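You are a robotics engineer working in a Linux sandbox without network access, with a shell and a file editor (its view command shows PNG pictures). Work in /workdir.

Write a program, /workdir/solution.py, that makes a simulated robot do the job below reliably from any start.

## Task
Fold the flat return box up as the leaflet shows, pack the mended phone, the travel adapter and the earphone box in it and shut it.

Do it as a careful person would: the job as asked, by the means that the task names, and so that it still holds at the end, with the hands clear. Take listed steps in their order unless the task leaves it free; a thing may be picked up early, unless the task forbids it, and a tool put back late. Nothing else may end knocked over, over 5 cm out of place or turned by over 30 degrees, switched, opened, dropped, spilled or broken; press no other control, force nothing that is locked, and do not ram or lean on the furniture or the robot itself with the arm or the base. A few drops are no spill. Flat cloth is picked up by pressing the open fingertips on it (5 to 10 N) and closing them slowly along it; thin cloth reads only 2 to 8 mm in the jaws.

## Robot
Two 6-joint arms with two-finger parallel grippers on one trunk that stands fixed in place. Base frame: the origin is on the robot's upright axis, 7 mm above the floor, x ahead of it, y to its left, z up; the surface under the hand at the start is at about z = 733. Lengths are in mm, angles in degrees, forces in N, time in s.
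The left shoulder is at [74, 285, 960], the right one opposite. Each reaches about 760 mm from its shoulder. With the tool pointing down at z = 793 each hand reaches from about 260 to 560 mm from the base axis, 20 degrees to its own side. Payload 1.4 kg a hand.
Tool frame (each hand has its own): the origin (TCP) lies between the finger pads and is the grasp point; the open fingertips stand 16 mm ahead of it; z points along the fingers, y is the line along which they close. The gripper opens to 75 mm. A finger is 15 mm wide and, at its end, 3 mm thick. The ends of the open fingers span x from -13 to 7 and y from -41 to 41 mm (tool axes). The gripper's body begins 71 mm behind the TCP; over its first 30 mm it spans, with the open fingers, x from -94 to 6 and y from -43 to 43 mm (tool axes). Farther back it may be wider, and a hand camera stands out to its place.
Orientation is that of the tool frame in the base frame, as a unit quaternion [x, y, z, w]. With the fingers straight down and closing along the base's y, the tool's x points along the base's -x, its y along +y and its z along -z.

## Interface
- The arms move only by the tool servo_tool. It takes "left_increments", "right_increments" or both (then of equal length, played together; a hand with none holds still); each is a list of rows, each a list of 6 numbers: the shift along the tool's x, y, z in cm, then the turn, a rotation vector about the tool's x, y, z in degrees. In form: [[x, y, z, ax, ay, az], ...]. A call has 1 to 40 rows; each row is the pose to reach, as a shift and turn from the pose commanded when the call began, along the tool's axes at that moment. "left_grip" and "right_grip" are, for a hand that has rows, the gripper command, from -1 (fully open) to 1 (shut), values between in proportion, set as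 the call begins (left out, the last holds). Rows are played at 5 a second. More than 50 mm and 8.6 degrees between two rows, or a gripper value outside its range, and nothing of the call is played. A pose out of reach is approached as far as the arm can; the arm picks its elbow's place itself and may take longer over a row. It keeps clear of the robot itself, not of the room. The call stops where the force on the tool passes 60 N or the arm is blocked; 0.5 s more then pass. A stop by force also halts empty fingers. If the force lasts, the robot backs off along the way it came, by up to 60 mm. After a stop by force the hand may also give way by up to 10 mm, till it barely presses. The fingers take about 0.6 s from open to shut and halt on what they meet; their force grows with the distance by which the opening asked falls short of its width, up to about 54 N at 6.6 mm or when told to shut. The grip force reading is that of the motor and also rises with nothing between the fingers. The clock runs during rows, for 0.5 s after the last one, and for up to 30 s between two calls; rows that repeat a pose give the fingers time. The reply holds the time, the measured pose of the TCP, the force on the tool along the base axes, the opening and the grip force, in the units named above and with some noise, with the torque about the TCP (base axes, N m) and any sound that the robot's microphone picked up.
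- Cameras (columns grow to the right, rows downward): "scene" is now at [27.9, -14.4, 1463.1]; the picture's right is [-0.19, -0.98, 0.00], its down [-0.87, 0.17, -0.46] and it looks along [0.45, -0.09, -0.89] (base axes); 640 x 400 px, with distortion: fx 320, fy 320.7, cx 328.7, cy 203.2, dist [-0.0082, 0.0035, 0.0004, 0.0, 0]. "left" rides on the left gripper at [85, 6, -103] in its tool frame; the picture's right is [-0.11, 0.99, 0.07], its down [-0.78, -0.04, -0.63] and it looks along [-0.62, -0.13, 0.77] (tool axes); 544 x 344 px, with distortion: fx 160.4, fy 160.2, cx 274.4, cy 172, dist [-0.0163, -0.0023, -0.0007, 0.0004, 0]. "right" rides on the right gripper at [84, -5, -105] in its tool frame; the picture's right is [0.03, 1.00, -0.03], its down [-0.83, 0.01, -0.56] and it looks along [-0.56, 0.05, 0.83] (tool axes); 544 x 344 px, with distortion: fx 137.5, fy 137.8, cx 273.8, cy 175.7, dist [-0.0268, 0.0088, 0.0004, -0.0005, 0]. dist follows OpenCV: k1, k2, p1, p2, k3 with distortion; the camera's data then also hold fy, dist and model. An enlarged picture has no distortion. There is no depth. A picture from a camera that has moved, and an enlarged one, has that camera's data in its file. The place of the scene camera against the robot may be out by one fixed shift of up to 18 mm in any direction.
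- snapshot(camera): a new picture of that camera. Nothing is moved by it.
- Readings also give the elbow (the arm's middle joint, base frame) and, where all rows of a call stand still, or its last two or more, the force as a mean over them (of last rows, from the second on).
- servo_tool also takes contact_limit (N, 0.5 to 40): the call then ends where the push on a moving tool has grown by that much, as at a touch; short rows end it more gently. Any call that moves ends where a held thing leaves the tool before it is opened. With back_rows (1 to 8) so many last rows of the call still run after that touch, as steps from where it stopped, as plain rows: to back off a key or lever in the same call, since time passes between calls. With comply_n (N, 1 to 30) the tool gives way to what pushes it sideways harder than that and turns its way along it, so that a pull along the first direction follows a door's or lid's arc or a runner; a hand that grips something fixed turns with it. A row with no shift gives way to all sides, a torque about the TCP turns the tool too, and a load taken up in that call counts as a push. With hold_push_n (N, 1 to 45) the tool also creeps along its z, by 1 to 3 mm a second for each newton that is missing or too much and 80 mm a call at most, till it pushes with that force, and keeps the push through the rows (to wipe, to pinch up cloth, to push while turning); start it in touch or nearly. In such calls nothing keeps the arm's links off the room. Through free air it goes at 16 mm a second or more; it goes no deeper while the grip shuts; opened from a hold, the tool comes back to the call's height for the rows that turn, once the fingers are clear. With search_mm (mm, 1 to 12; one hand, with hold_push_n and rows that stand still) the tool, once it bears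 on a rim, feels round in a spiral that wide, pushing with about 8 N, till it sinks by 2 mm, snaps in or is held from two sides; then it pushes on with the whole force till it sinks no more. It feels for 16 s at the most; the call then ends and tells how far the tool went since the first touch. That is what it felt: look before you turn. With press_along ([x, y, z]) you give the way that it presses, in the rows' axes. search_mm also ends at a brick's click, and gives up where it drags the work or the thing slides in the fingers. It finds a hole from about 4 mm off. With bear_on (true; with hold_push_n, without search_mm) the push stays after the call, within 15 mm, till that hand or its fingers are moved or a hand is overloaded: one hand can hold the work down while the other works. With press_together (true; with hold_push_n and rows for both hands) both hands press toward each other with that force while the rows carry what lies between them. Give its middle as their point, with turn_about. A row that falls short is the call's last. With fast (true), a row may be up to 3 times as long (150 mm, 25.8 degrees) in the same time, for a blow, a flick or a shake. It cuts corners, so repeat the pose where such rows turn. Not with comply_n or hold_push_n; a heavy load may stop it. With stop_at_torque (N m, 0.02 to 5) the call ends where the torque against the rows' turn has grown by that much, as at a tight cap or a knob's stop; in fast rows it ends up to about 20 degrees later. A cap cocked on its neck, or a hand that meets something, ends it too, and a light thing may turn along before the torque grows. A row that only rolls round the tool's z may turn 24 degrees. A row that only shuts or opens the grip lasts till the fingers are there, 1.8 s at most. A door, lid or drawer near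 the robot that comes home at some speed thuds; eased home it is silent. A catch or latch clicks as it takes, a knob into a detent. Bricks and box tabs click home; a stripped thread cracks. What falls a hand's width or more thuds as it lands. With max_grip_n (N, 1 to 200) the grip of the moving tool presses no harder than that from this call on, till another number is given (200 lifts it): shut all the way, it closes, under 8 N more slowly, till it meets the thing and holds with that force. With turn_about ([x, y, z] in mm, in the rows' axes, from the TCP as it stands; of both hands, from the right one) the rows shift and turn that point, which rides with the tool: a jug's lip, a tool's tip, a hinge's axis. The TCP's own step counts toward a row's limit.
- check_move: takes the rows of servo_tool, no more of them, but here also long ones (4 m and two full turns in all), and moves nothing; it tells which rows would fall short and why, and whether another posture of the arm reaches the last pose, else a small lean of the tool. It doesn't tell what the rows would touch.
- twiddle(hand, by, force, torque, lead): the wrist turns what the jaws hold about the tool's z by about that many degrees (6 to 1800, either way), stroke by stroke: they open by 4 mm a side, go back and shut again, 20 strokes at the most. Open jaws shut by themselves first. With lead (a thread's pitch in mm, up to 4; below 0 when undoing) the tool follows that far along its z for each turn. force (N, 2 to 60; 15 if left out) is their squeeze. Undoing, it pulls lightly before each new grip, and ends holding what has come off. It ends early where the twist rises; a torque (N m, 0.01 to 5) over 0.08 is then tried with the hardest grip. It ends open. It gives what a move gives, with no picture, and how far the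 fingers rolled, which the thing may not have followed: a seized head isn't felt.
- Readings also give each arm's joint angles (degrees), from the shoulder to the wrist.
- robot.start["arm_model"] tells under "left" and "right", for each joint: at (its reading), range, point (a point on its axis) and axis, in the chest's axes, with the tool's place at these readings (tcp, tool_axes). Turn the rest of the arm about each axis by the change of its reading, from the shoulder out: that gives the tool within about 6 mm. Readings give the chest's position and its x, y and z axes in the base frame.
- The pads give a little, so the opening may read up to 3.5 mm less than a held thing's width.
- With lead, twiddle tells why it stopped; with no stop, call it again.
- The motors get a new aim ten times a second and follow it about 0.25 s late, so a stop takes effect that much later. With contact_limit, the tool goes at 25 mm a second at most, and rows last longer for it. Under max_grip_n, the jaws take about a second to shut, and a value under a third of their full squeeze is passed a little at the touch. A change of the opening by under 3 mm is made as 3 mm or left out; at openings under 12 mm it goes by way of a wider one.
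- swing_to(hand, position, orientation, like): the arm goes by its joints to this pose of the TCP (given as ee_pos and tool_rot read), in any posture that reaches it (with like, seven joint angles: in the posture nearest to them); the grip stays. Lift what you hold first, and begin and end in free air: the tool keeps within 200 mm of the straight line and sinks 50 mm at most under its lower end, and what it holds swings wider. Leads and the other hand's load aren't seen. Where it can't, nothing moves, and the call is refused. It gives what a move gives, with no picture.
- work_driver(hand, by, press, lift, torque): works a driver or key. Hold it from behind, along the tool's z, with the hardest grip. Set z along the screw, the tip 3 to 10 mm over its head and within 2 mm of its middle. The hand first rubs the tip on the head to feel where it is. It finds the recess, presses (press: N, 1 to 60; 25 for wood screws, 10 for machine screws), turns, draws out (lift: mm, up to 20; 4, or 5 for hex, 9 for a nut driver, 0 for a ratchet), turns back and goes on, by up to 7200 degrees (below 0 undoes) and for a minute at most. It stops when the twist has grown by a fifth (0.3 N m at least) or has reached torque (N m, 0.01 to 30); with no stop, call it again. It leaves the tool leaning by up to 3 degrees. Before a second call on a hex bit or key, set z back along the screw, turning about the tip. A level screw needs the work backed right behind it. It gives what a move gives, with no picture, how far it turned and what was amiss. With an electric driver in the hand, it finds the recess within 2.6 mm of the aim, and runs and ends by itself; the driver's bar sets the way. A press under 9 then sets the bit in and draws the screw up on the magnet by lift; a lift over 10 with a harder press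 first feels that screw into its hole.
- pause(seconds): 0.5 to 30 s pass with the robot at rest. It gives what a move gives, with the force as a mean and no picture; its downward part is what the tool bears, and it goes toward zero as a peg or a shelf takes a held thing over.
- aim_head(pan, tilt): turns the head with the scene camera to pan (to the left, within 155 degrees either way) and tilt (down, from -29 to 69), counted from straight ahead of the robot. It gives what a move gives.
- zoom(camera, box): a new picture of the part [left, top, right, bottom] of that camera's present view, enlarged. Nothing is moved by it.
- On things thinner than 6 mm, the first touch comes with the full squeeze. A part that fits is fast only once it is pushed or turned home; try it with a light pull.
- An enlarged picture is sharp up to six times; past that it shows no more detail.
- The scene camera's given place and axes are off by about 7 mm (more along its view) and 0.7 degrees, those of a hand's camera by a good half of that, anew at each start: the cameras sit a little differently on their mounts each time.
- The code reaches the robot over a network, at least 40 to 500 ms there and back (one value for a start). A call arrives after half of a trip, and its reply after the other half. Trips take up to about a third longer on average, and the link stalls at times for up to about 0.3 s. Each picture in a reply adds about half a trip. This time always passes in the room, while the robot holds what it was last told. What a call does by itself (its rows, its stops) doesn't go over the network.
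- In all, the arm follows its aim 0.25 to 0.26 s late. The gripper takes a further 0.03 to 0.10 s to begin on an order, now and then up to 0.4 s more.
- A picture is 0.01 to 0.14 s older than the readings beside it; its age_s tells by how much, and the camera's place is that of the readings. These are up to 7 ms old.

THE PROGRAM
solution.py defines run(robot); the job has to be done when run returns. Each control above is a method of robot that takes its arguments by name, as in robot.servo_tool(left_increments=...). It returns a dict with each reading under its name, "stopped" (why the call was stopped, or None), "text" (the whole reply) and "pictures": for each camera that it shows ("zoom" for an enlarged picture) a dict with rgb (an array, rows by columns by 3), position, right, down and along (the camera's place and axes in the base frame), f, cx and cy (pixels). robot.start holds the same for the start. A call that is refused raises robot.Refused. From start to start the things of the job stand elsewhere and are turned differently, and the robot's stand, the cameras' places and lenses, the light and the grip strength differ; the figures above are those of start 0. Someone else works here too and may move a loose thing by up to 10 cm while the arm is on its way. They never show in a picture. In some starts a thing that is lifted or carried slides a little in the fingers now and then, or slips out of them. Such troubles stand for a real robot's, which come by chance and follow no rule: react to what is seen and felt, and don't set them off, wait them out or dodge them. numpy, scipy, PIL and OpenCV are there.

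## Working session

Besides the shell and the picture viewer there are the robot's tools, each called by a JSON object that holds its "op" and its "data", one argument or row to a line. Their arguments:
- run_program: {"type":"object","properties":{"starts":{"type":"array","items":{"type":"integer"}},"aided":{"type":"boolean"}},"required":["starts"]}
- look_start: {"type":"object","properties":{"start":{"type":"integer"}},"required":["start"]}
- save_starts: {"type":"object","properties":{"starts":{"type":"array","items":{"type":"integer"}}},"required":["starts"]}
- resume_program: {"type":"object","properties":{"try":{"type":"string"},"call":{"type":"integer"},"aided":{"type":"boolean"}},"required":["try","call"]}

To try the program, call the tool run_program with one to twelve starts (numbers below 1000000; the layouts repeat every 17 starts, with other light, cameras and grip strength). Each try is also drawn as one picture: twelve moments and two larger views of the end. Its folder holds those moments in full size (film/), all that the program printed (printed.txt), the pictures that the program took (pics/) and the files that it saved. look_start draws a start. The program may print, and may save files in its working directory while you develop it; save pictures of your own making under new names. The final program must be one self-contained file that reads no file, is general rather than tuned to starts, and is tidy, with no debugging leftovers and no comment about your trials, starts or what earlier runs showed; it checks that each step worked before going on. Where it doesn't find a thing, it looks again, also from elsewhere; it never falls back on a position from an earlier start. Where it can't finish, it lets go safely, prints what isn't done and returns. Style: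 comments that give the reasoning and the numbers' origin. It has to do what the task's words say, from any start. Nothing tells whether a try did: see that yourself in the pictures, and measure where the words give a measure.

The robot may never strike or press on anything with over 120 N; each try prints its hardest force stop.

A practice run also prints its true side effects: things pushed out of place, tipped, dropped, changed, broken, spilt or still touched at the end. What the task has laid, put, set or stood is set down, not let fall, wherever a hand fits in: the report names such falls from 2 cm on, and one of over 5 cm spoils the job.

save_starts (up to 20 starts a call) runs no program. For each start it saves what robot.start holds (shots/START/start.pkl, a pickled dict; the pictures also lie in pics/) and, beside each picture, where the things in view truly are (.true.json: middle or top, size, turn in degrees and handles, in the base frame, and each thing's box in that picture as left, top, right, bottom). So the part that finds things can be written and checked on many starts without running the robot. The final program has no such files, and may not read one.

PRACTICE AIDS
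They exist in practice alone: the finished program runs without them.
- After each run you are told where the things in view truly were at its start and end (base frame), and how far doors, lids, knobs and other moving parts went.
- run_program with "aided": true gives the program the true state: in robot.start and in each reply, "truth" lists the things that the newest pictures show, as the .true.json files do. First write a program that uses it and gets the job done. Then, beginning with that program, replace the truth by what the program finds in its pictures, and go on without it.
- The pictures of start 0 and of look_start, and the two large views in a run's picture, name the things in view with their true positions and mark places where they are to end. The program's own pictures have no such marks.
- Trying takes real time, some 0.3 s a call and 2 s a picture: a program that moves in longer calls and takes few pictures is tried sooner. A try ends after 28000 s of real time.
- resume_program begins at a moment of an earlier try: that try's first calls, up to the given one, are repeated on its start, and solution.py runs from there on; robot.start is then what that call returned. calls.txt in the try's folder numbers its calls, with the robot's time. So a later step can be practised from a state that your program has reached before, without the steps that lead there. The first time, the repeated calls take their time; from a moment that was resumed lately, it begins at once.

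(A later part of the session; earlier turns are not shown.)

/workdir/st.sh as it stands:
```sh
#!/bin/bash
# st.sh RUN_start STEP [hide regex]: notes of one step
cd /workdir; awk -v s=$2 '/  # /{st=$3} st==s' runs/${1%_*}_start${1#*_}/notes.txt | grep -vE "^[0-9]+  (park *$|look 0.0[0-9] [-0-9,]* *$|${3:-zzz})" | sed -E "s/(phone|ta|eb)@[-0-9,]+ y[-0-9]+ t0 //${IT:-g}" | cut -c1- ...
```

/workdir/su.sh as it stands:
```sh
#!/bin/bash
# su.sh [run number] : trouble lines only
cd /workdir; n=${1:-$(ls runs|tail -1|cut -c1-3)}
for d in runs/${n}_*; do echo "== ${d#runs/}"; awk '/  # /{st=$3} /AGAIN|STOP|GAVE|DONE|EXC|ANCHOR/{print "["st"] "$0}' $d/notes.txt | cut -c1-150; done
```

{"op": "run_program", "data": {
  "starts": [68,70,71,72,73,77],
  "aided": true
}}

```text
start 68: the program ran to its end; ended at 924 s after 392 calls; force stops 0; side effects: none; picture: runs/110_start68/film.png
truly, at the start (base frame, mm): flat return box middle [382.0, 5.0, 735.0], turned -134.0 degrees; mended phone middle [324.0, 227.0, 742.0], turned 143.0 degrees; flat return box inside top [383.0, 3.0, 736.0], turned -134.0 degrees; travel adapter middle [528.0, -341.0, 745.0], turned 60.0 degrees; earphone box middle [386.0, -300.0, 743.0], turned -143.0 degrees; flat return box right front ear middle [232.0, -11.0, 735.0], turned to -0.0 degrees (shut 90.0, open 0.0); flat return box front wall middle [313.0, 72.0, 735.0], turned to -0.0 degrees (shut 90.0, open 0.0); flat return box wall top middle [293.0, 91.0, 735.0], turned to -0.0 degrees (shut 90.0, open 0.0); flat return box inner wall middle [273.0, 110.0, 735.0], turned to -0.0 degrees (shut 90.0, open 0.0); flat return box right back ear middle [371.0, -145.0, 735.0], turned to 0.0 degrees (shut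 90.0, open 0.0); flat return box right side middle [302.0, -79.0, 735.0], turned to 0.0 degrees (shut 90.0, open 0.0); flat return box right lid wing middle [446.0, -203.0, 735.0], turned to 0.0 degrees (shut 90.0, open 0.0); flat return box left front ear middle [393.0, 156.0, 735.0], turned to -0.0 degrees (shut 90.0, open 0.0); flat return box left side middle [463.0, 88.0, 735.0], turned to 0.0 degrees (shut 90.0, open 0.0); flat return box back wall middle [451.0, -62.0, 735.0], turned to -0.0 degrees (shut 90.0, open 0.0); flat return box lid middle [517.0, -125.0, 735.0], turned to -0.0 degrees (shut 90.0, open 0.0)
truly, at the end (base frame, mm): flat return box middle [410.0, -77.0, 735.0], turned -90.0 degrees; mended phone middle [448.0, -68.0, 745.0], turned 90.0 degrees; flat return box inside top [412.0, -77.0, 736.0], turned -90.0 degrees; travel adapter middle [528.0, -341.0, 745.0], turned 60.0 degrees; earphone box middle [386.0, -300.0, 743.0], turned -143.0 degrees; blue charging lead middle [327.0, 346.0, 736.0]; green charging lead middle [322.0, 495.0, 736.0]; narrow green plug middle [409.0, 444.0, 737.0], turned -94.0 degrees; narrow blue plug middle [422.0, 335.0, 737.0], turned -84.0 degrees; wide blue plug middle [440.0, 354.0, 738.0], turned -90.0 degrees; wide green plug middle [440.0, 507.0, 738.0], turned -97.0 degrees; flat return box right side middle [410.0, -169.0, 760.0], turned to 89.2 degrees (shut 90.0, open 0.0); flat return box wall top middle [342.0, -76.0, 784.0], turned to 91.0 degrees (shut 90.0, open 0.0); flat return box front wall middle [339.0, -76.0, 760.0], turned to 89.4 degrees (shut 90.0, open 0.0); flat return box inner wall middle [346.0, -76.0, 760.0], turned to 88.2 degrees (shut 90.0, open 0.0); flat return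 box right back ear middle [480.0, -141.0, 760.0], turned to 86.7 degrees (shut 90.0, open 0.0)
truly, parts that move: flat return box right front ear turns from 90 (shut) to 0 (open) degrees: -0 at the start, -75.9 to 152 on the way, 89.6 at the end; flat return box front wall turns from 90 (shut) to 0 (open) degrees: -0 at the start, -0 to 90.6 on the way, 89.4 at the end; flat return box wall top turns from 90 (shut) to 0 (open) degrees: -0 at the start, -0.1 to 97.7 on the way, 91 at the end; flat return box inner wall turns from 90 (shut) to 0 (open) degrees: -0 at the start, -0 to 108.3 on the way, 88.2 at the end; flat return box right back ear turns from 90 (shut) to 0 (open) degrees: 0 at the start, -75.8 to 148.8 on the way, 86.7 at the end; flat return box right side turns from 90 (shut) to 0 (open) degrees: 0 at the start, 0 to 160.2 on the way, 89.2 at the end; flat return box right lid wing turns from 90 (shut) to 0 (open) degrees: 0 at the start, 0 to 161.3 on the way, 93.6 at the end; flat return box left front ear turns from 90 (shut) to 0 (open) degrees: -0 at the start, -76.4 to 151.2 on the way, 89.6 at the end

start 70: the program ran to its end; ended at 1178 s after 501 calls; force stops 0; side effects: none; picture: runs/110_start70/film.png
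truly, at the start (base frame, mm): flat return box middle [473.0, -197.0, 738.0], turned -112.0 degrees; mended phone middle [441.0, 160.0, 746.0], turned -11.0 degrees; flat return box inside top [474.0, -197.0, 740.0], turned -112.0 degrees; travel adapter middle [414.0, -424.0, 747.0], turned -8.0 degrees; earphone box middle [538.0, -420.0, 748.0], turned 22.0 degrees; flat return box right front ear middle [339.0, -269.0, 738.0], turned to -0.0 degrees (shut 90.0, open 0.0); flat return box right side middle [430.0, -305.0, 738.0], turned to 0.0 degrees (shut 90.0, open 0.0); flat return box inner wall middle [332.0, -141.0, 738.0], turned to -0.0 degrees (shut 90.0, open 0.0); flat return box wall top middle [357.0, -151.0, 738.0], turned to -0.0 degrees (shut 90.0, open 0.0); flat return box left front ear middle [424.0, -53.0, 738.0], turned to -0.0 degrees (shut 90.0, open 0.0); flat return box front wall middle [383.0, -161.0, 738.0], turned to -0.0 degrees (shut 90.0, open 0.0); flat return box right back ear middle [519.0, -340.0, 738.0], turned to 0.0 degrees (shut 90.0, open 0.0); flat return box left side middle [515.0, -89.0, 738.0], turned to 0.0 degrees (shut 90.0, open 0.0); flat return box back wall middle [562.0, -232.0, 738.0], turned to -0.0 degrees (shut 90.0, open 0.0); flat return box right lid wing middle [611.0, -365.0, 738.0], turned to 0.0 degrees (shut 90.0, open 0.0); blue charging lead middle [447.0, 239.0, 739.0]
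truly, at the end (base frame, mm): flat return box middle [414.0, -30.0, 738.0], turned -92.0 degrees; green charging lead middle [457.0, 357.0, 739.0]; blue charging lead middle [447.0, 239.0, 739.0]; wide green plug middle [540.0, 413.0, 741.0], turned -89.0 degrees; flat return box right side middle [411.0, -122.0, 763.0], turned to 90.2 degrees (shut 90.0, open 0.0); flat return box right lid wing middle [416.0, -116.0, 768.0], turned to 94.9 degrees (shut 90.0, open 0.0); wide blue plug middle [534.0, 247.0, 741.0], turned -123.0 degrees; flat return box left side middle [417.0, 61.0, 763.0], turned to 90.0 degrees (shut 90.0, open 0.0); narrow green plug middle [576.0, 321.0, 741.0], turned -109.0 degrees; flat return box left lid wing middle [422.0, 54.0, 768.0], turned to 96.1 degrees (shut 90.0, open 0.0); narrow blue plug middle [561.0, 218.0, 741.0], turned -92.0 degrees; flat return box wall top middle [346.0, -28.0, 787.0], turned to 90.7 degrees (shut 90.0, open 0.0); flat return box front wall middle [342.0, -28.0, 763.0], turned to 89.4 degrees (shut 90.0, open 0.0); flat return box inner wall middle [350.0, -28.0, 763.0], turned to 88.5 degrees (shut 90.0, open 0.0); flat return box lid flap middle [354.0, -28.0, 765.0], turned to 86.2 degrees (shut 90.0, open 0.0); flat return box lid middle [421.0, -31.0, 786.0], turned to 93.5 degrees (shut 90.0, open 0.0)
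truly, parts that move: flat return box right front ear turns from 90 (shut) to 0 (open) degrees: -0 at the start, -75.5 to 150.6 on the way, 89.6 at the end; flat return box right side turns from 90 (shut) to 0 (open) degrees: 0 at the start, 0 to 160.1 on the way, 90.2 at the end; flat return box inner wall turns from 90 (shut) to 0 (open) degrees: -0 at the start, -0 to 104.8 on the way, 88.5 at the end; flat return box wall top turns from 90 (shut) to 0 (open) degrees: -0 at the start, -0 to 98.4 on the way, 90.7 at the end; flat return box left front ear turns from 90 (shut) to 0 (open) degrees: -0 at the start, -75.2 to 149.7 on the way, 89.6 at the end; flat return box front wall turns from 90 (shut) to 0 (open) degrees: -0 at the start, -0 to 90.6 on the way, 89.4 at the end; flat return box right back ear turns from 90 (shut) to 0 (open) degrees: 0 at the start, -75.5 to 151.8 on the way, 89.4 at the end; flat return box left side turns from 90 (shut) to 0 (open) degrees: 0 at the start, 0 to 160 on the way, 90 at the end

start 71: the program ran to its end; ended at 1119 s after 471 calls; force stops 0; side effects: none; picture: runs/110_start71/film.png
truly, at the start (base frame, mm): flat return box middle [366.0, -27.0, 745.0], turned -77.0 degrees; mended phone middle [499.0, 194.0, 753.0], turned 14.0 degrees; flat return box inside top [368.0, -26.0, 747.0], turned -77.0 degrees; travel adapter middle [326.0, -303.0, 755.0], turned 145.0 degrees; earphone box middle [449.0, -251.0, 754.0], turned -85.0 degrees; flat return box left front ear middle [245.0, 65.0, 745.0], turned to -0.0 degrees (shut 90.0, open 0.0); flat return box left side middle [340.0, 87.0, 745.0], turned to 0.0 degrees (shut 90.0, open 0.0); flat return box front wall middle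 [272.0, -48.0, 745.0], turned to -0.0 degrees (shut 90.0, open 0.0); flat return box wall top middle [245.0, -54.0, 745.0], turned to -0.0 degrees (shut 90.0, open 0.0); flat return box inner wall middle [218.0, -60.0, 745.0], turned to -0.0 degrees (shut 90.0, open 0.0); flat return box left back ear middle [434.0, 108.0, 745.0], turned to 0.0 degrees (shut 90.0, open 0.0); flat return box right front ear middle [297.0, -162.0, 745.0], turned to -0.0 degrees (shut 90.0, open 0.0); flat return box back wall middle [460.0, -5.0, 745.0], turned to -0.0 degrees (shut 90.0, open 0.0); flat return box right side middle [392.0, -140.0, 745.0], turned to 0.0 degrees (shut 90.0, open 0.0); flat return box left lid wing middle [528.0, 118.0, 745.0], turned to 0.0 degrees (shut 90.0, open 0.0); flat return box right back ear middle [485.0, -119.0, 745.0], turned to 0.0 degrees (shut 90.0, open 0.0)
truly, at the end (base frame, mm): flat return box middle [410.0, -15.0, 745.0], turned -87.0 degrees; blue charging lead middle [352.0, 411.0, 746.0]; green charging lead middle [324.0, 507.0, 748.0]; narrow blue plug middle [452.0, 366.0, 747.0], turned -91.0 degrees; narrow green plug middle [396.0, 512.0, 747.0], turned -29.0 degrees; wide blue plug middle [461.0, 454.0, 748.0], turned -98.0 degrees; wide green plug middle [440.0, 517.0, 749.0], turned -87.0 degrees; flat return box right side middle [414.0, -106.0, 770.0], turned to 90.9 degrees (shut 90.0, open 0.0); flat return box right lid wing middle [418.0, -99.0, 772.0], turned to 96.4 degrees (shut 90.0, open 0.0); flat return box left side middle [406.0, 77.0, 770.0], turned to 89.7 degrees (shut 90.0, open 0.0); flat return box left lid wing middle [411.0, 71.0, 772.0], turned to 93.1 degrees (shut 90.0, open 0.0); charger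 switch middle [547.0, 587.0, 806.0], slid to 0.0 (shut 0.0, open 14.0); flat return box wall top middle [341.0, -18.0, 794.0], turned to 92.1 degrees (shut 90.0, open 0.0); flat return box front wall middle [338.0, -18.0, 770.0], turned to 89.4 degrees (shut 90.0, open 0.0); flat return box inner wall middle [345.0, -18.0, 770.0], turned to 87.0 degrees (shut 90.0, open 0.0); flat return box lid flap middle [350.0, -17.0, 767.0], turned to 84.8 degrees (shut 90.0, open 0.0)
truly, parts that move: flat return box left front ear turns from 90 (shut) to 0 (open) degrees: -0 at the start, -75.3 to 150.7 on the way, 89.6 at the end; flat return box left side turns from 90 (shut) to 0 (open) degrees: 0 at the start, 0 to 160.1 on the way, 89.7 at the end; flat return box front wall turns from 90 (shut) to 0 (open) degrees: -0 at the start, -0 to 90.6 on the way, 89.4 at the end; flat return box wall top turns from 90 (shut) to 0 (open) degrees: -0 at the start, -0 to 98.3 on the way, 92.1 at the end; flat return box inner wall turns from 90 (shut) to 0 (open) degrees: -0 at the start, -0 to 107.5 on the way, 87 at the end; flat return box left back ear turns from 90 (shut) to 0 (open) degrees: 0 at the start, -75.3 to 146.5 on the way, 89.4 at the end; flat return box right front ear turns from 90 (shut) to 0 (open) degrees: -0 at the start, -76.7 to 151.1 on the way, 89.6 at the end; flat return box back wall turns from 90 (shut) to 0 (open) degrees: -0 at the start, -0.1 to 90.5 on the way, 87.9 at the end

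start 72: the program ran to its end; ended at 1070 s after 472 calls; force stops 0; side effects: none; picture: runs/110_start72/film.png
truly, at the start (base frame, mm): flat return box middle [418.0, -38.0, 739.0], turned -88.0 degrees; mended phone middle [517.0, 209.0, 746.0], turned -16.0 degrees; flat return box inside top [419.0, -38.0, 741.0], turned -88.0 degrees; travel adapter middle [469.0, -274.0, 749.0], turned 77.0 degrees; earphone box middle [380.0, -263.0, 748.0], turned -22.0 degrees; flat return box right front ear middle [324.0, -157.0, 739.0], turned to -0.0 degrees (shut 90.0, open 0.0); flat return box right side middle [422.0, -154.0, 739.0], turned to 0.0 degrees (shut 90.0, open 0.0); flat return box left front ear middle [316.0, 74.0, 739.0], turned to -0.0 degrees (shut 90.0, open 0.0); flat return box inner wall middle [266.0, -43.0, 739.0], turned to -0.0 degrees (shut 90.0, open 0.0); flat return box wall top middle [294.0, -42.0, 739.0], turned to -0.0 degrees (shut 90.0, open 0.0); flat return box front wall middle [322.0, -41.0, 739.0], turned to -0.0 degrees (shut 90.0, open 0.0); flat return box left side middle [414.0, 78.0, 739.0], turned to 0.0 degrees (shut 90.0, open 0.0); flat return box right back ear middle [518.0, -151.0, 739.0], turned to 0.0 degrees (shut 90.0, open 0.0); blue charging lead middle [332.0, 285.0, 740.0]; flat return box back wall middle [514.0, -35.0, 739.0], turned to -0.0 degrees (shut 90.0, open 0.0); narrow blue plug middle [437.0, 229.0, 742.0], turned -77.0 degrees
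truly, at the end (base frame, mm): flat return box middle [398.0, 12.0, 739.0], turned -89.0 degrees; flat return box inside top [399.0, 12.0, 741.0], turned -89.0 degrees; blue charging lead middle [332.0, 285.0, 740.0]; green charging lead middle [353.0, 463.0, 740.0]; narrow green plug middle [426.0, 401.0, 742.0], turned -122.0 degrees; wide blue plug middle [432.0, 330.0, 742.0], turned -88.0 degrees; wide green plug middle [474.0, 462.0, 742.0], turned -86.0 degrees; narrow blue plug middle [437.0, 229.0, 742.0], turned -77.0 degrees; flat return box left side middle [396.0, 103.0, 764.0], turned to 89.9 degrees (shut 90.0, open 0.0); flat return box left lid wing middle [401.0, 97.0, 767.0], turned to 97.6 degrees (shut 90.0, open 0.0); flat return box right side middle [400.0, -79.0, 764.0], turned to 90.8 degrees (shut 90.0, open 0.0); flat return box right lid wing middle [404.0, -74.0, 766.0], turned to 94.4 degrees (shut 90.0, open 0.0); flat return box wall top middle [329.0, 10.0, 788.0], turned to 92.0 degrees (shut 90.0, open 0.0); charger switch middle [601.0, 519.0, 801.0], slid to 0.0 (shut 0.0, open 14.0); flat return box left back ear middle [465.0, 77.0, 764.0], turned to 89.4 degrees (shut 90.0, open 0.0); flat return box front wall middle [326.0, 10.0, 764.0], turned to 89.4 degrees (shut 90.0, open 0.0)
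truly, parts that move: flat return box right front ear turns from 90 (shut) to 0 (open) degrees: -0 at the start, -76.5 to 150.2 on the way, 89.6 at the end; flat return box right side turns from 90 (shut) to 0 (open) degrees: 0 at the start, 0 to 160.4 on the way, 90.8 at the end; flat return box left front ear turns from 90 (shut) to 0 (open) degrees: -0 at the start, -77 to 149.7 on the way, 89.6 at the end; flat return box inner wall turns from 90 (shut) to 0 (open) degrees: -0 at the start, -0 to 109.1 on the way, 87.2 at the end; flat return box wall top turns from 90 (shut) to 0 (open) degrees: -0 at the start, -0 to 98.4 on the way, 92 at the end; flat return box front wall turns from 90 (shut) to 0 (open) degrees: -0 at the start, -0 to 90.6 on the way, 89.4 at the end; flat return box left side turns from 90 (shut) to 0 (open) degrees: 0 at the start, 0 to 160.5 on the way, 89.9 at the end; flat return box right back ear turns from 90 (shut) to 0 (open) degrees: 0 at the start, -76.4 to 147 on the way, 89.5 at the end

start 73: the program ran to its end; ended at 357 s after 158 calls; force stops 0; side effects: none; picture: runs/110_start73/film.png
truly, at the start (base frame, mm): flat return box middle [364.0, 8.0, 745.0], turned -112.0 degrees; mended phone middle [567.0, 168.0, 752.0], turned 152.0 degrees; flat return box inside top [366.0, 7.0, 746.0], turned -112.0 degrees; travel adapter middle [549.0, -271.0, 755.0], turned -110.0 degrees; earphone box middle [350.0, -296.0, 753.0], turned 165.0 degrees; flat return box left front ear middle [318.0, 152.0, 745.0], turned to -0.0 degrees (shut 90.0, open 0.0); flat return box front wall middle [275.0, 45.0, 745.0], turned to -0.0 degrees (shut 90.0, open 0.0); flat return box wall top middle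 [249.0, 55.0, 745.0], turned to -0.0 degrees (shut 90.0, open 0.0); flat return box left side middle [408.0, 116.0, 745.0], turned to 0.0 degrees (shut 90.0, open 0.0); flat return box inner wall middle [224.0, 66.0, 745.0], turned to -0.0 degrees (shut 90.0, open 0.0); flat return box right side middle [320.0, -99.0, 745.0], turned to 0.0 degrees (shut 90.0, open 0.0); flat return box right back ear middle [409.0, -136.0, 745.0], turned to 0.0 degrees (shut 90.0, open 0.0); flat return box right front ear middle [230.0, -62.0, 745.0], turned to -0.0 degrees (shut 90.0, open 0.0); flat return box left back ear middle [497.0, 79.0, 745.0], turned to 0.0 degrees (shut 90.0, open 0.0); flat return box back wall middle [453.0, -28.0, 745.0], turned to -0.0 degrees (shut 90.0, open 0.0); blue charging lead middle [345.0, 339.0, 746.0]
truly, at the end (base frame, mm): flat return box middle [402.0, -24.0, 745.0], turned -98.0 degrees; mended phone middle [567.0, 169.0, 752.0], turned 153.0 degrees; flat return box inside top [404.0, -24.0, 746.0], turned -98.0 degrees; travel adapter middle [549.0, -271.0, 755.0], turned -110.0 degrees; earphone box middle [350.0, -296.0, 753.0], turned 165.0 degrees; blue charging lead middle [345.0, 339.0, 746.0]; green charging lead middle [330.0, 478.0, 746.0]; wide blue plug middle [443.0, 345.0, 748.0], turned -96.0 degrees; narrow green plug middle [435.0, 473.0, 747.0], turned -51.0 degrees; narrow blue plug middle [455.0, 324.0, 747.0], turned -91.0 degrees; wide green plug middle [426.0, 515.0, 748.0], turned -97.0 degrees; flat return box right front ear middle [290.0, -125.0, 745.0], turned to 0.1 degrees (shut 90.0, open 0.0); flat return box right side middle [386.0, -139.0, 745.0], turned to 0.1 degrees (shut 90.0, open 0.0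); flat return box left front ear middle [322.0, 105.0, 745.0], turned to 0.1 degrees (shut 90.0, open 0.0); flat return box right back ear middle [481.0, -152.0, 745.0], turned to 0.1 degrees (shut 90.0, open 0.0); flat return box left side middle [418.0, 91.0, 745.0], turned to 0.1 degrees (shut 90.0, open 0.0)
truly, parts that move: flat return box left front ear turns from 90 (shut) to 0 (open) degrees: -0 at the start, -0 to 0.1 on the way, 0.1 at the end; flat return box front wall turns from 90 (shut) to 0 (open) degrees: -0 at the start, -0 to 0.1 on the way, 0.1 at the end; flat return box wall top turns from 90 (shut) to 0 (open) degrees: -0 at the start, -0.1 to -0 on the way, -0.1 at the end; flat return box left side turns from 90 (shut) to 0 (open) degrees: 0 at the start, 0 to 9 on the way, 0.1 at the end; flat return box inner wall turns from 90 (shut) to 0 (open) degrees: -0 at the start, -0 to -0 on the way, -0 at the end; flat return box right side turns from 90 (shut) to 0 (open) degrees: 0 at the start, 0 to 0.2 on the way, 0.1 at the end; flat return box right back ear turns from 90 (shut) to 0 (open) degrees: 0 at the start, 0 to 0.1 on the way, 0.1 at the end; flat return box right front ear turns from 90 (shut) to 0 (open) degrees: -0 at the start, -0 to 0.1 on the way, 0.1 at the end

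start 77: the program ran to its end; ended at 1230 s after 463 calls; force stops 0; side effects: none; picture: runs/110_start77/film.png
truly, at the start (base frame, mm): flat return box middle [459.0, 4.0, 743.0], turned -90.0 degrees; mended phone middle [354.0, 244.0, 750.0], turned -31.0 degrees; flat return box inside top [461.0, 4.0, 745.0], turned -90.0 degrees; travel adapter middle [520.0, -229.0, 753.0], turned 150.0 degrees; earphone box middle [326.0, -193.0, 753.0], turned 164.0 degrees; flat return box left front ear middle [362.0, 120.0, 743.0], turned to -0.0 degrees (shut 90.0, open 0.0); flat return box inner wall middle [307.0, 5.0, 743.0], turned to -0.0 degrees (shut 90.0, open 0.0); flat return box right front ear middle [361.0, -112.0, 743.0], turned to -0.0 degrees (shut 90.0, open 0.0); flat return box wall top middle [335.0, 5.0, 743.0], turned to -0.0 degrees (shut 90.0, open 0.0); flat return box front wall middle [363.0, 4.0, 743.0], turned to -0.0 degrees (shut 90.0, open 0.0); flat return box left side middle [460.0, 120.0, 743.0], turned to 0.0 degrees (shut 90.0, open 0.0); flat return box right side middle [458.0, -112.0, 743.0], turned to 0.0 degrees (shut 90.0, open 0.0); narrow blue plug middle [383.0, 332.0, 746.0], turned -84.0 degrees; flat return box left back ear middle [555.0, 119.0, 743.0], turned to 0.0 degrees (shut 90.0, open 0.0); flat return box right back ear middle [554.0, -113.0, 743.0], turned to 0.0 degrees (shut 90.0, open 0.0); blue charging lead middle [295.0, 396.0, 744.0]
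truly, at the end (base frame, mm): flat return box middle [422.0, -3.0, 743.0], turned -91.0 degrees; blue charging lead middle [295.0, 396.0, 744.0]; green charging lead middle [301.0, 493.0, 744.0]; narrow blue plug middle [383.0, 332.0, 746.0], turned -84.0 degrees; wide blue plug middle [410.0, 459.0, 746.0], turned -77.0 degrees; flat return box left front ear middle [355.0, 61.0, 768.0], turned to 89.6 degrees (shut 90.0, open 0.0); flat return box right side middle [420.0, -94.0, 768.0], turned to 90.8 degrees (shut 90.0, open 0.0); flat return box left side middle [424.0, 89.0, 768.0], turned to 90.0 degrees (shut 90.0, open 0.0); flat return box right lid wing middle [424.0, -87.0, 773.0], turned to 97.0 degrees (shut 90.0, open 0.0); flat return box left lid wing middle [428.0, 82.0, 773.0], turned to 96.1 degrees (shut 90.0, open 0.0); charger switch middle [530.0, 593.0, 805.0], slid to 0.0 (shut 0.0, open 14.0); flat return box wall top middle [354.0, -1.0, 792.0], turned to 91.7 degrees (shut 90.0, open 0.0); flat return box front wall middle [350.0, -1.0, 768.0], turned to 89.4 degrees (shut 90.0, open 0.0); flat return box inner wall middle [357.0, -1.0, 768.0], turned to 87.5 degrees (shut 90.0, open 0.0); flat return box lid flap middle [362.0, -1.0, 771.0], turned to 86.6 degrees (shut 90.0, open 0.0); flat return box lid middle [429.0, -3.0, 792.0], turned to 93.1 degrees (shut 90.0, open 0.0)
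truly, parts that move: flat return box left front ear turns from 90 (shut) to 0 (open) degrees: -0 at the start, -75.7 to 149.8 on the way, 89.6 at the end; flat return box inner wall turns from 90 (shut) to 0 (open) degrees: -0 at the start, -0 to 109.3 on the way, 87.5 at the end; flat return box right front ear turns from 90 (shut) to 0 (open) degrees: -0 at the start, -76.5 to 150.5 on the way, 89.6 at the end; flat return box wall top turns from 90 (shut) to 0 (open) degrees: -0 at the start, -0 to 98.1 on the way, 91.7 at the end; flat return box front wall turns from 90 (shut) to 0 (open) degrees: -0 at the start, -0 to 90.5 on the way, 89.4 at the end; flat return box left side turns from 90 (shut) to 0 (open) degrees: 0 at the start, 0 to 160.1 on the way, 90 at the end; flat return box right side turns from 90 (shut) to 0 (open) degrees: 0 at the start, 0 to 160.4 on the way, 90.8 at the end; flat return box left back ear turns from 90 (shut) to 0 (open) degrees: 0 at the start, -75.7 to 149.2 on the way, 89.4 at the end
```

```bash
cd /workdir && ./su.sh
```

```text
== 110_start68
[14] 343 AGAIN pack the travel adapter is no longer where it was seen
[14] 367 AGAIN pack the travel adapter is no longer where it was seen
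[14] 391 AGAIN pack the travel adapter is no longer where it was seen
[14] 391 GAVE UP 14 packing the travel adapter
== 110_start70
[16] 498 DONE
== 110_start71
[16] 468 DONE
== 110_start72
[16] 469 DONE
== 110_start73
[1] 91 AGAIN side_up the finger has slipped off the card
[1] 124 AGAIN side_up the finger has slipped off the card
[1] 157 AGAIN side_up the finger has slipped off the card
[1] 157 GAVE UP 1 folding the left side up
== 110_start77
[16] 460 DONE
```

```bash
cd /workdir && ls && ./st.sh 110_73 1 | head -80; wc src/*.py
```

```text
__pycache__
an1.py
ang.py
b.sh
cal1.py
cal2.py
cal3.py
cal4.py
cal5.py
dry.py
ed.py
ev.py
ev2.py
exp
f.py
f2.py
geo.py
it.py
items.pkl
lay.py
lg.py
lk.py
lk2.py
lk3.py
mk.sh
mkitems.py
mont.py
mv.py
off.py
old
ortho.py
pic.py
pics
pin.py
q.py
reach.py
recal.py
runs
scan.py
sh.sh
shots
side.py
solution.py
src
st.sh
start0
stops.py
su.sh
t.py
t1.py
t2.py
t3.py
t4.py
t5.py
t6.py
tips.py
tr.py
var.sh
68  # 1 side_up 436,-14,-1
71  hold r -36,-30,-6 F 4,0,26 BOX -5,4,0 
76  open l -17,142,-4 F -1,4,10 w13 BOX -6,-5,-1 
77  bear l -17,137,-2 F -2,15,10 w14 BOX -6,-5,-1 
78  lift l -10,111,5 F 3,10,-1 w13 ls=8 BOX -18,-31,-9 
80  let go l -12,133,14 F 2,-1,-1 w14 ls=0 BOX -25,-19,-8 
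81 LOOK! 0.06 6,1,0 ls 0/0
83  up l -15,57,-1 F -1,5,14 BOX -6,-2,0 
84  folded l -15,58,-1 F 0,5,13 BOX -6,-2,0 
84 AT side_up:1207 fold_up:1728
89  park BOX -8,-3,0 
90  look 0.01 1,1,0 ls 0/0 lfe 1/0 lbe -2/0
91 AGAIN side_up the finger has slipped off the card
95  squeeze l -1,140,-2 F -2,9,4 BOX 1,4,0 
95  squeeze r 0,-134,-2 F -1,-8,4 BOX 1,4,0 
98  shoved l 1,137,0 F 1,4,1 
98  shoved r -2,-137,-1 F -2,-6,1 
103  hold r -34,-30,-9 F 4,-1,26 BOX 0,3,0 
108  open l -16,142,-3 F 0,2,8 w13 BOX -10,-4,-1 
109  bear l -15,137,-2 F -2,17,9 w14 BOX -11,-4,-1 
110  lift l -9,115,5 F 2,12,-1 w13 ls=8 BOX -21,-27,-8 
112  let go l -12,136,16 F 1,-1,-1 w14 ls=1 BOX -29,-15,-7 
113 LOOK! 0.21 9,1,0 ls 0/1
114  look 0.01 0,1,0 ls 1/1
116  up l -15,57,-1 F -2,4,14 
117  folded l -15,57,-1 F -1,4,14 
117 AT side_up:1207 fold_up:1728
122  park BOX -4,-3,0 
123  look 0.01 0,1,0 ls 1/1 lfe 3/0 lbe -1/0
124 AGAIN side_up the finger has slipped off the card
128  squeeze l -1,134,-2 F -2,8,5 
128  squeeze r -5,-139,-2 F -3,-8,4 
131  shoved l -1,137,-2 F 0,5,0 BOX 3,-1,1 
131  shoved r -1,-138,-1 F 0,-7,2 BOX 3,-1,1 
136  hold r -32,-31,-6 F 3,-2,27 BOX 1,4,0 
141  open l -17,144,-4 F -1,4,10 w13 BOX -10,-3,-1 
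142  bear l -17,139,-2 F -2,16,9 w14 BOX -11,-3,-1 
143  lift l -8,114,5 F 3,12,-2 w13 ls=9 BOX -20,-27,-9 
145  let go l -13,136,13 F 1,-1,-1 w14 ls=1 BOX -29,-9,-8 
146 LOOK! 0.22 9,1,0 ls 1/1
147  look 0.02 1,1,0 ls 4/1
149  up l -14,57,-1 F 0,3,14 
150  folded l -14,57,-1 F -2,5,15 
150 AT side_up:1207 fold_up:1728
155  park BOX -1,-3,0 
156  look 0.02 0,1,0 ls 0/0 lfe 1/0 lbe -2/0
157 AGAIN side_up the finger has slipped off the card
157 GAVE UP 1 folding the left side up
158  end 
   298   1999  15669 src/arm.py
    77    368   5426 src/dev.py
   309   2231  17085 src/eyes.py
   698   5216  41747 src/job.py
   129    558   4121 src/kin.py
    89    677   4749 src/model.py
    50    429   3349 src/table.py
   286   1987  16325 src/worker.py
  1936  13465 108471 total
```

```bash
cd /workdir && IT=9 ./st.sh 110_68 14 | head -80
```

```text
330  # 14 pack 426,-2,0
334  scene ta 1.96 10,-1,0
335  closer ta 1.98 10,-2,0
337  hand ta 0.96 10,2,1
337 AT pack:1620 pick:1601
343 AGAIN pack the travel adapter is no longer where it was seen
347  pinch r -2,-91,27 F -1,-1,0 w2 
348  brought r -3,-93,29 F -2,-2,4 w2 BOX -1,-5,0 phone@37,9,12 y90 t0 
352  park BOX -1,-5,0 
353  look 0.01 0,1,0 ls 92/90 rs 88/91
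355  in box ta 0.50 71,-442,-59
358  scene ta 1.93 10,-2,0
359  closer ta 1.98 10,-2,0
361  hand ta 0.96 9,2,1
361 AT pack:1620 pick:1601
367 AGAIN pack the travel adapter is no longer where it was seen
371  pinch r -1,-91,29 F 1,1,3 w2 back=41 phone@37,10,14 y90 t1 
372  brought r -5,-92,27 F 0,0,0 w2 BOX -5,2,0 phone@38,8,13 y90 t1 
376  park BOX -5,1,0 phone@38,9,12 y90 t0 
377  look 0.01 0,0,-1 ls 95/90 rs 89/89
379  in box ta 0.50 101,-244,-64
382  scene ta 1.96 10,-1,0
383  closer ta 1.98 10,-2,0
385  hand ta 0.96 9,1,0
385 AT pack:1620 pick:1601
391 AGAIN pack the travel adapter is no longer where it was seen
391 GAVE UP 14 packing the travel adapter
392  end 
```

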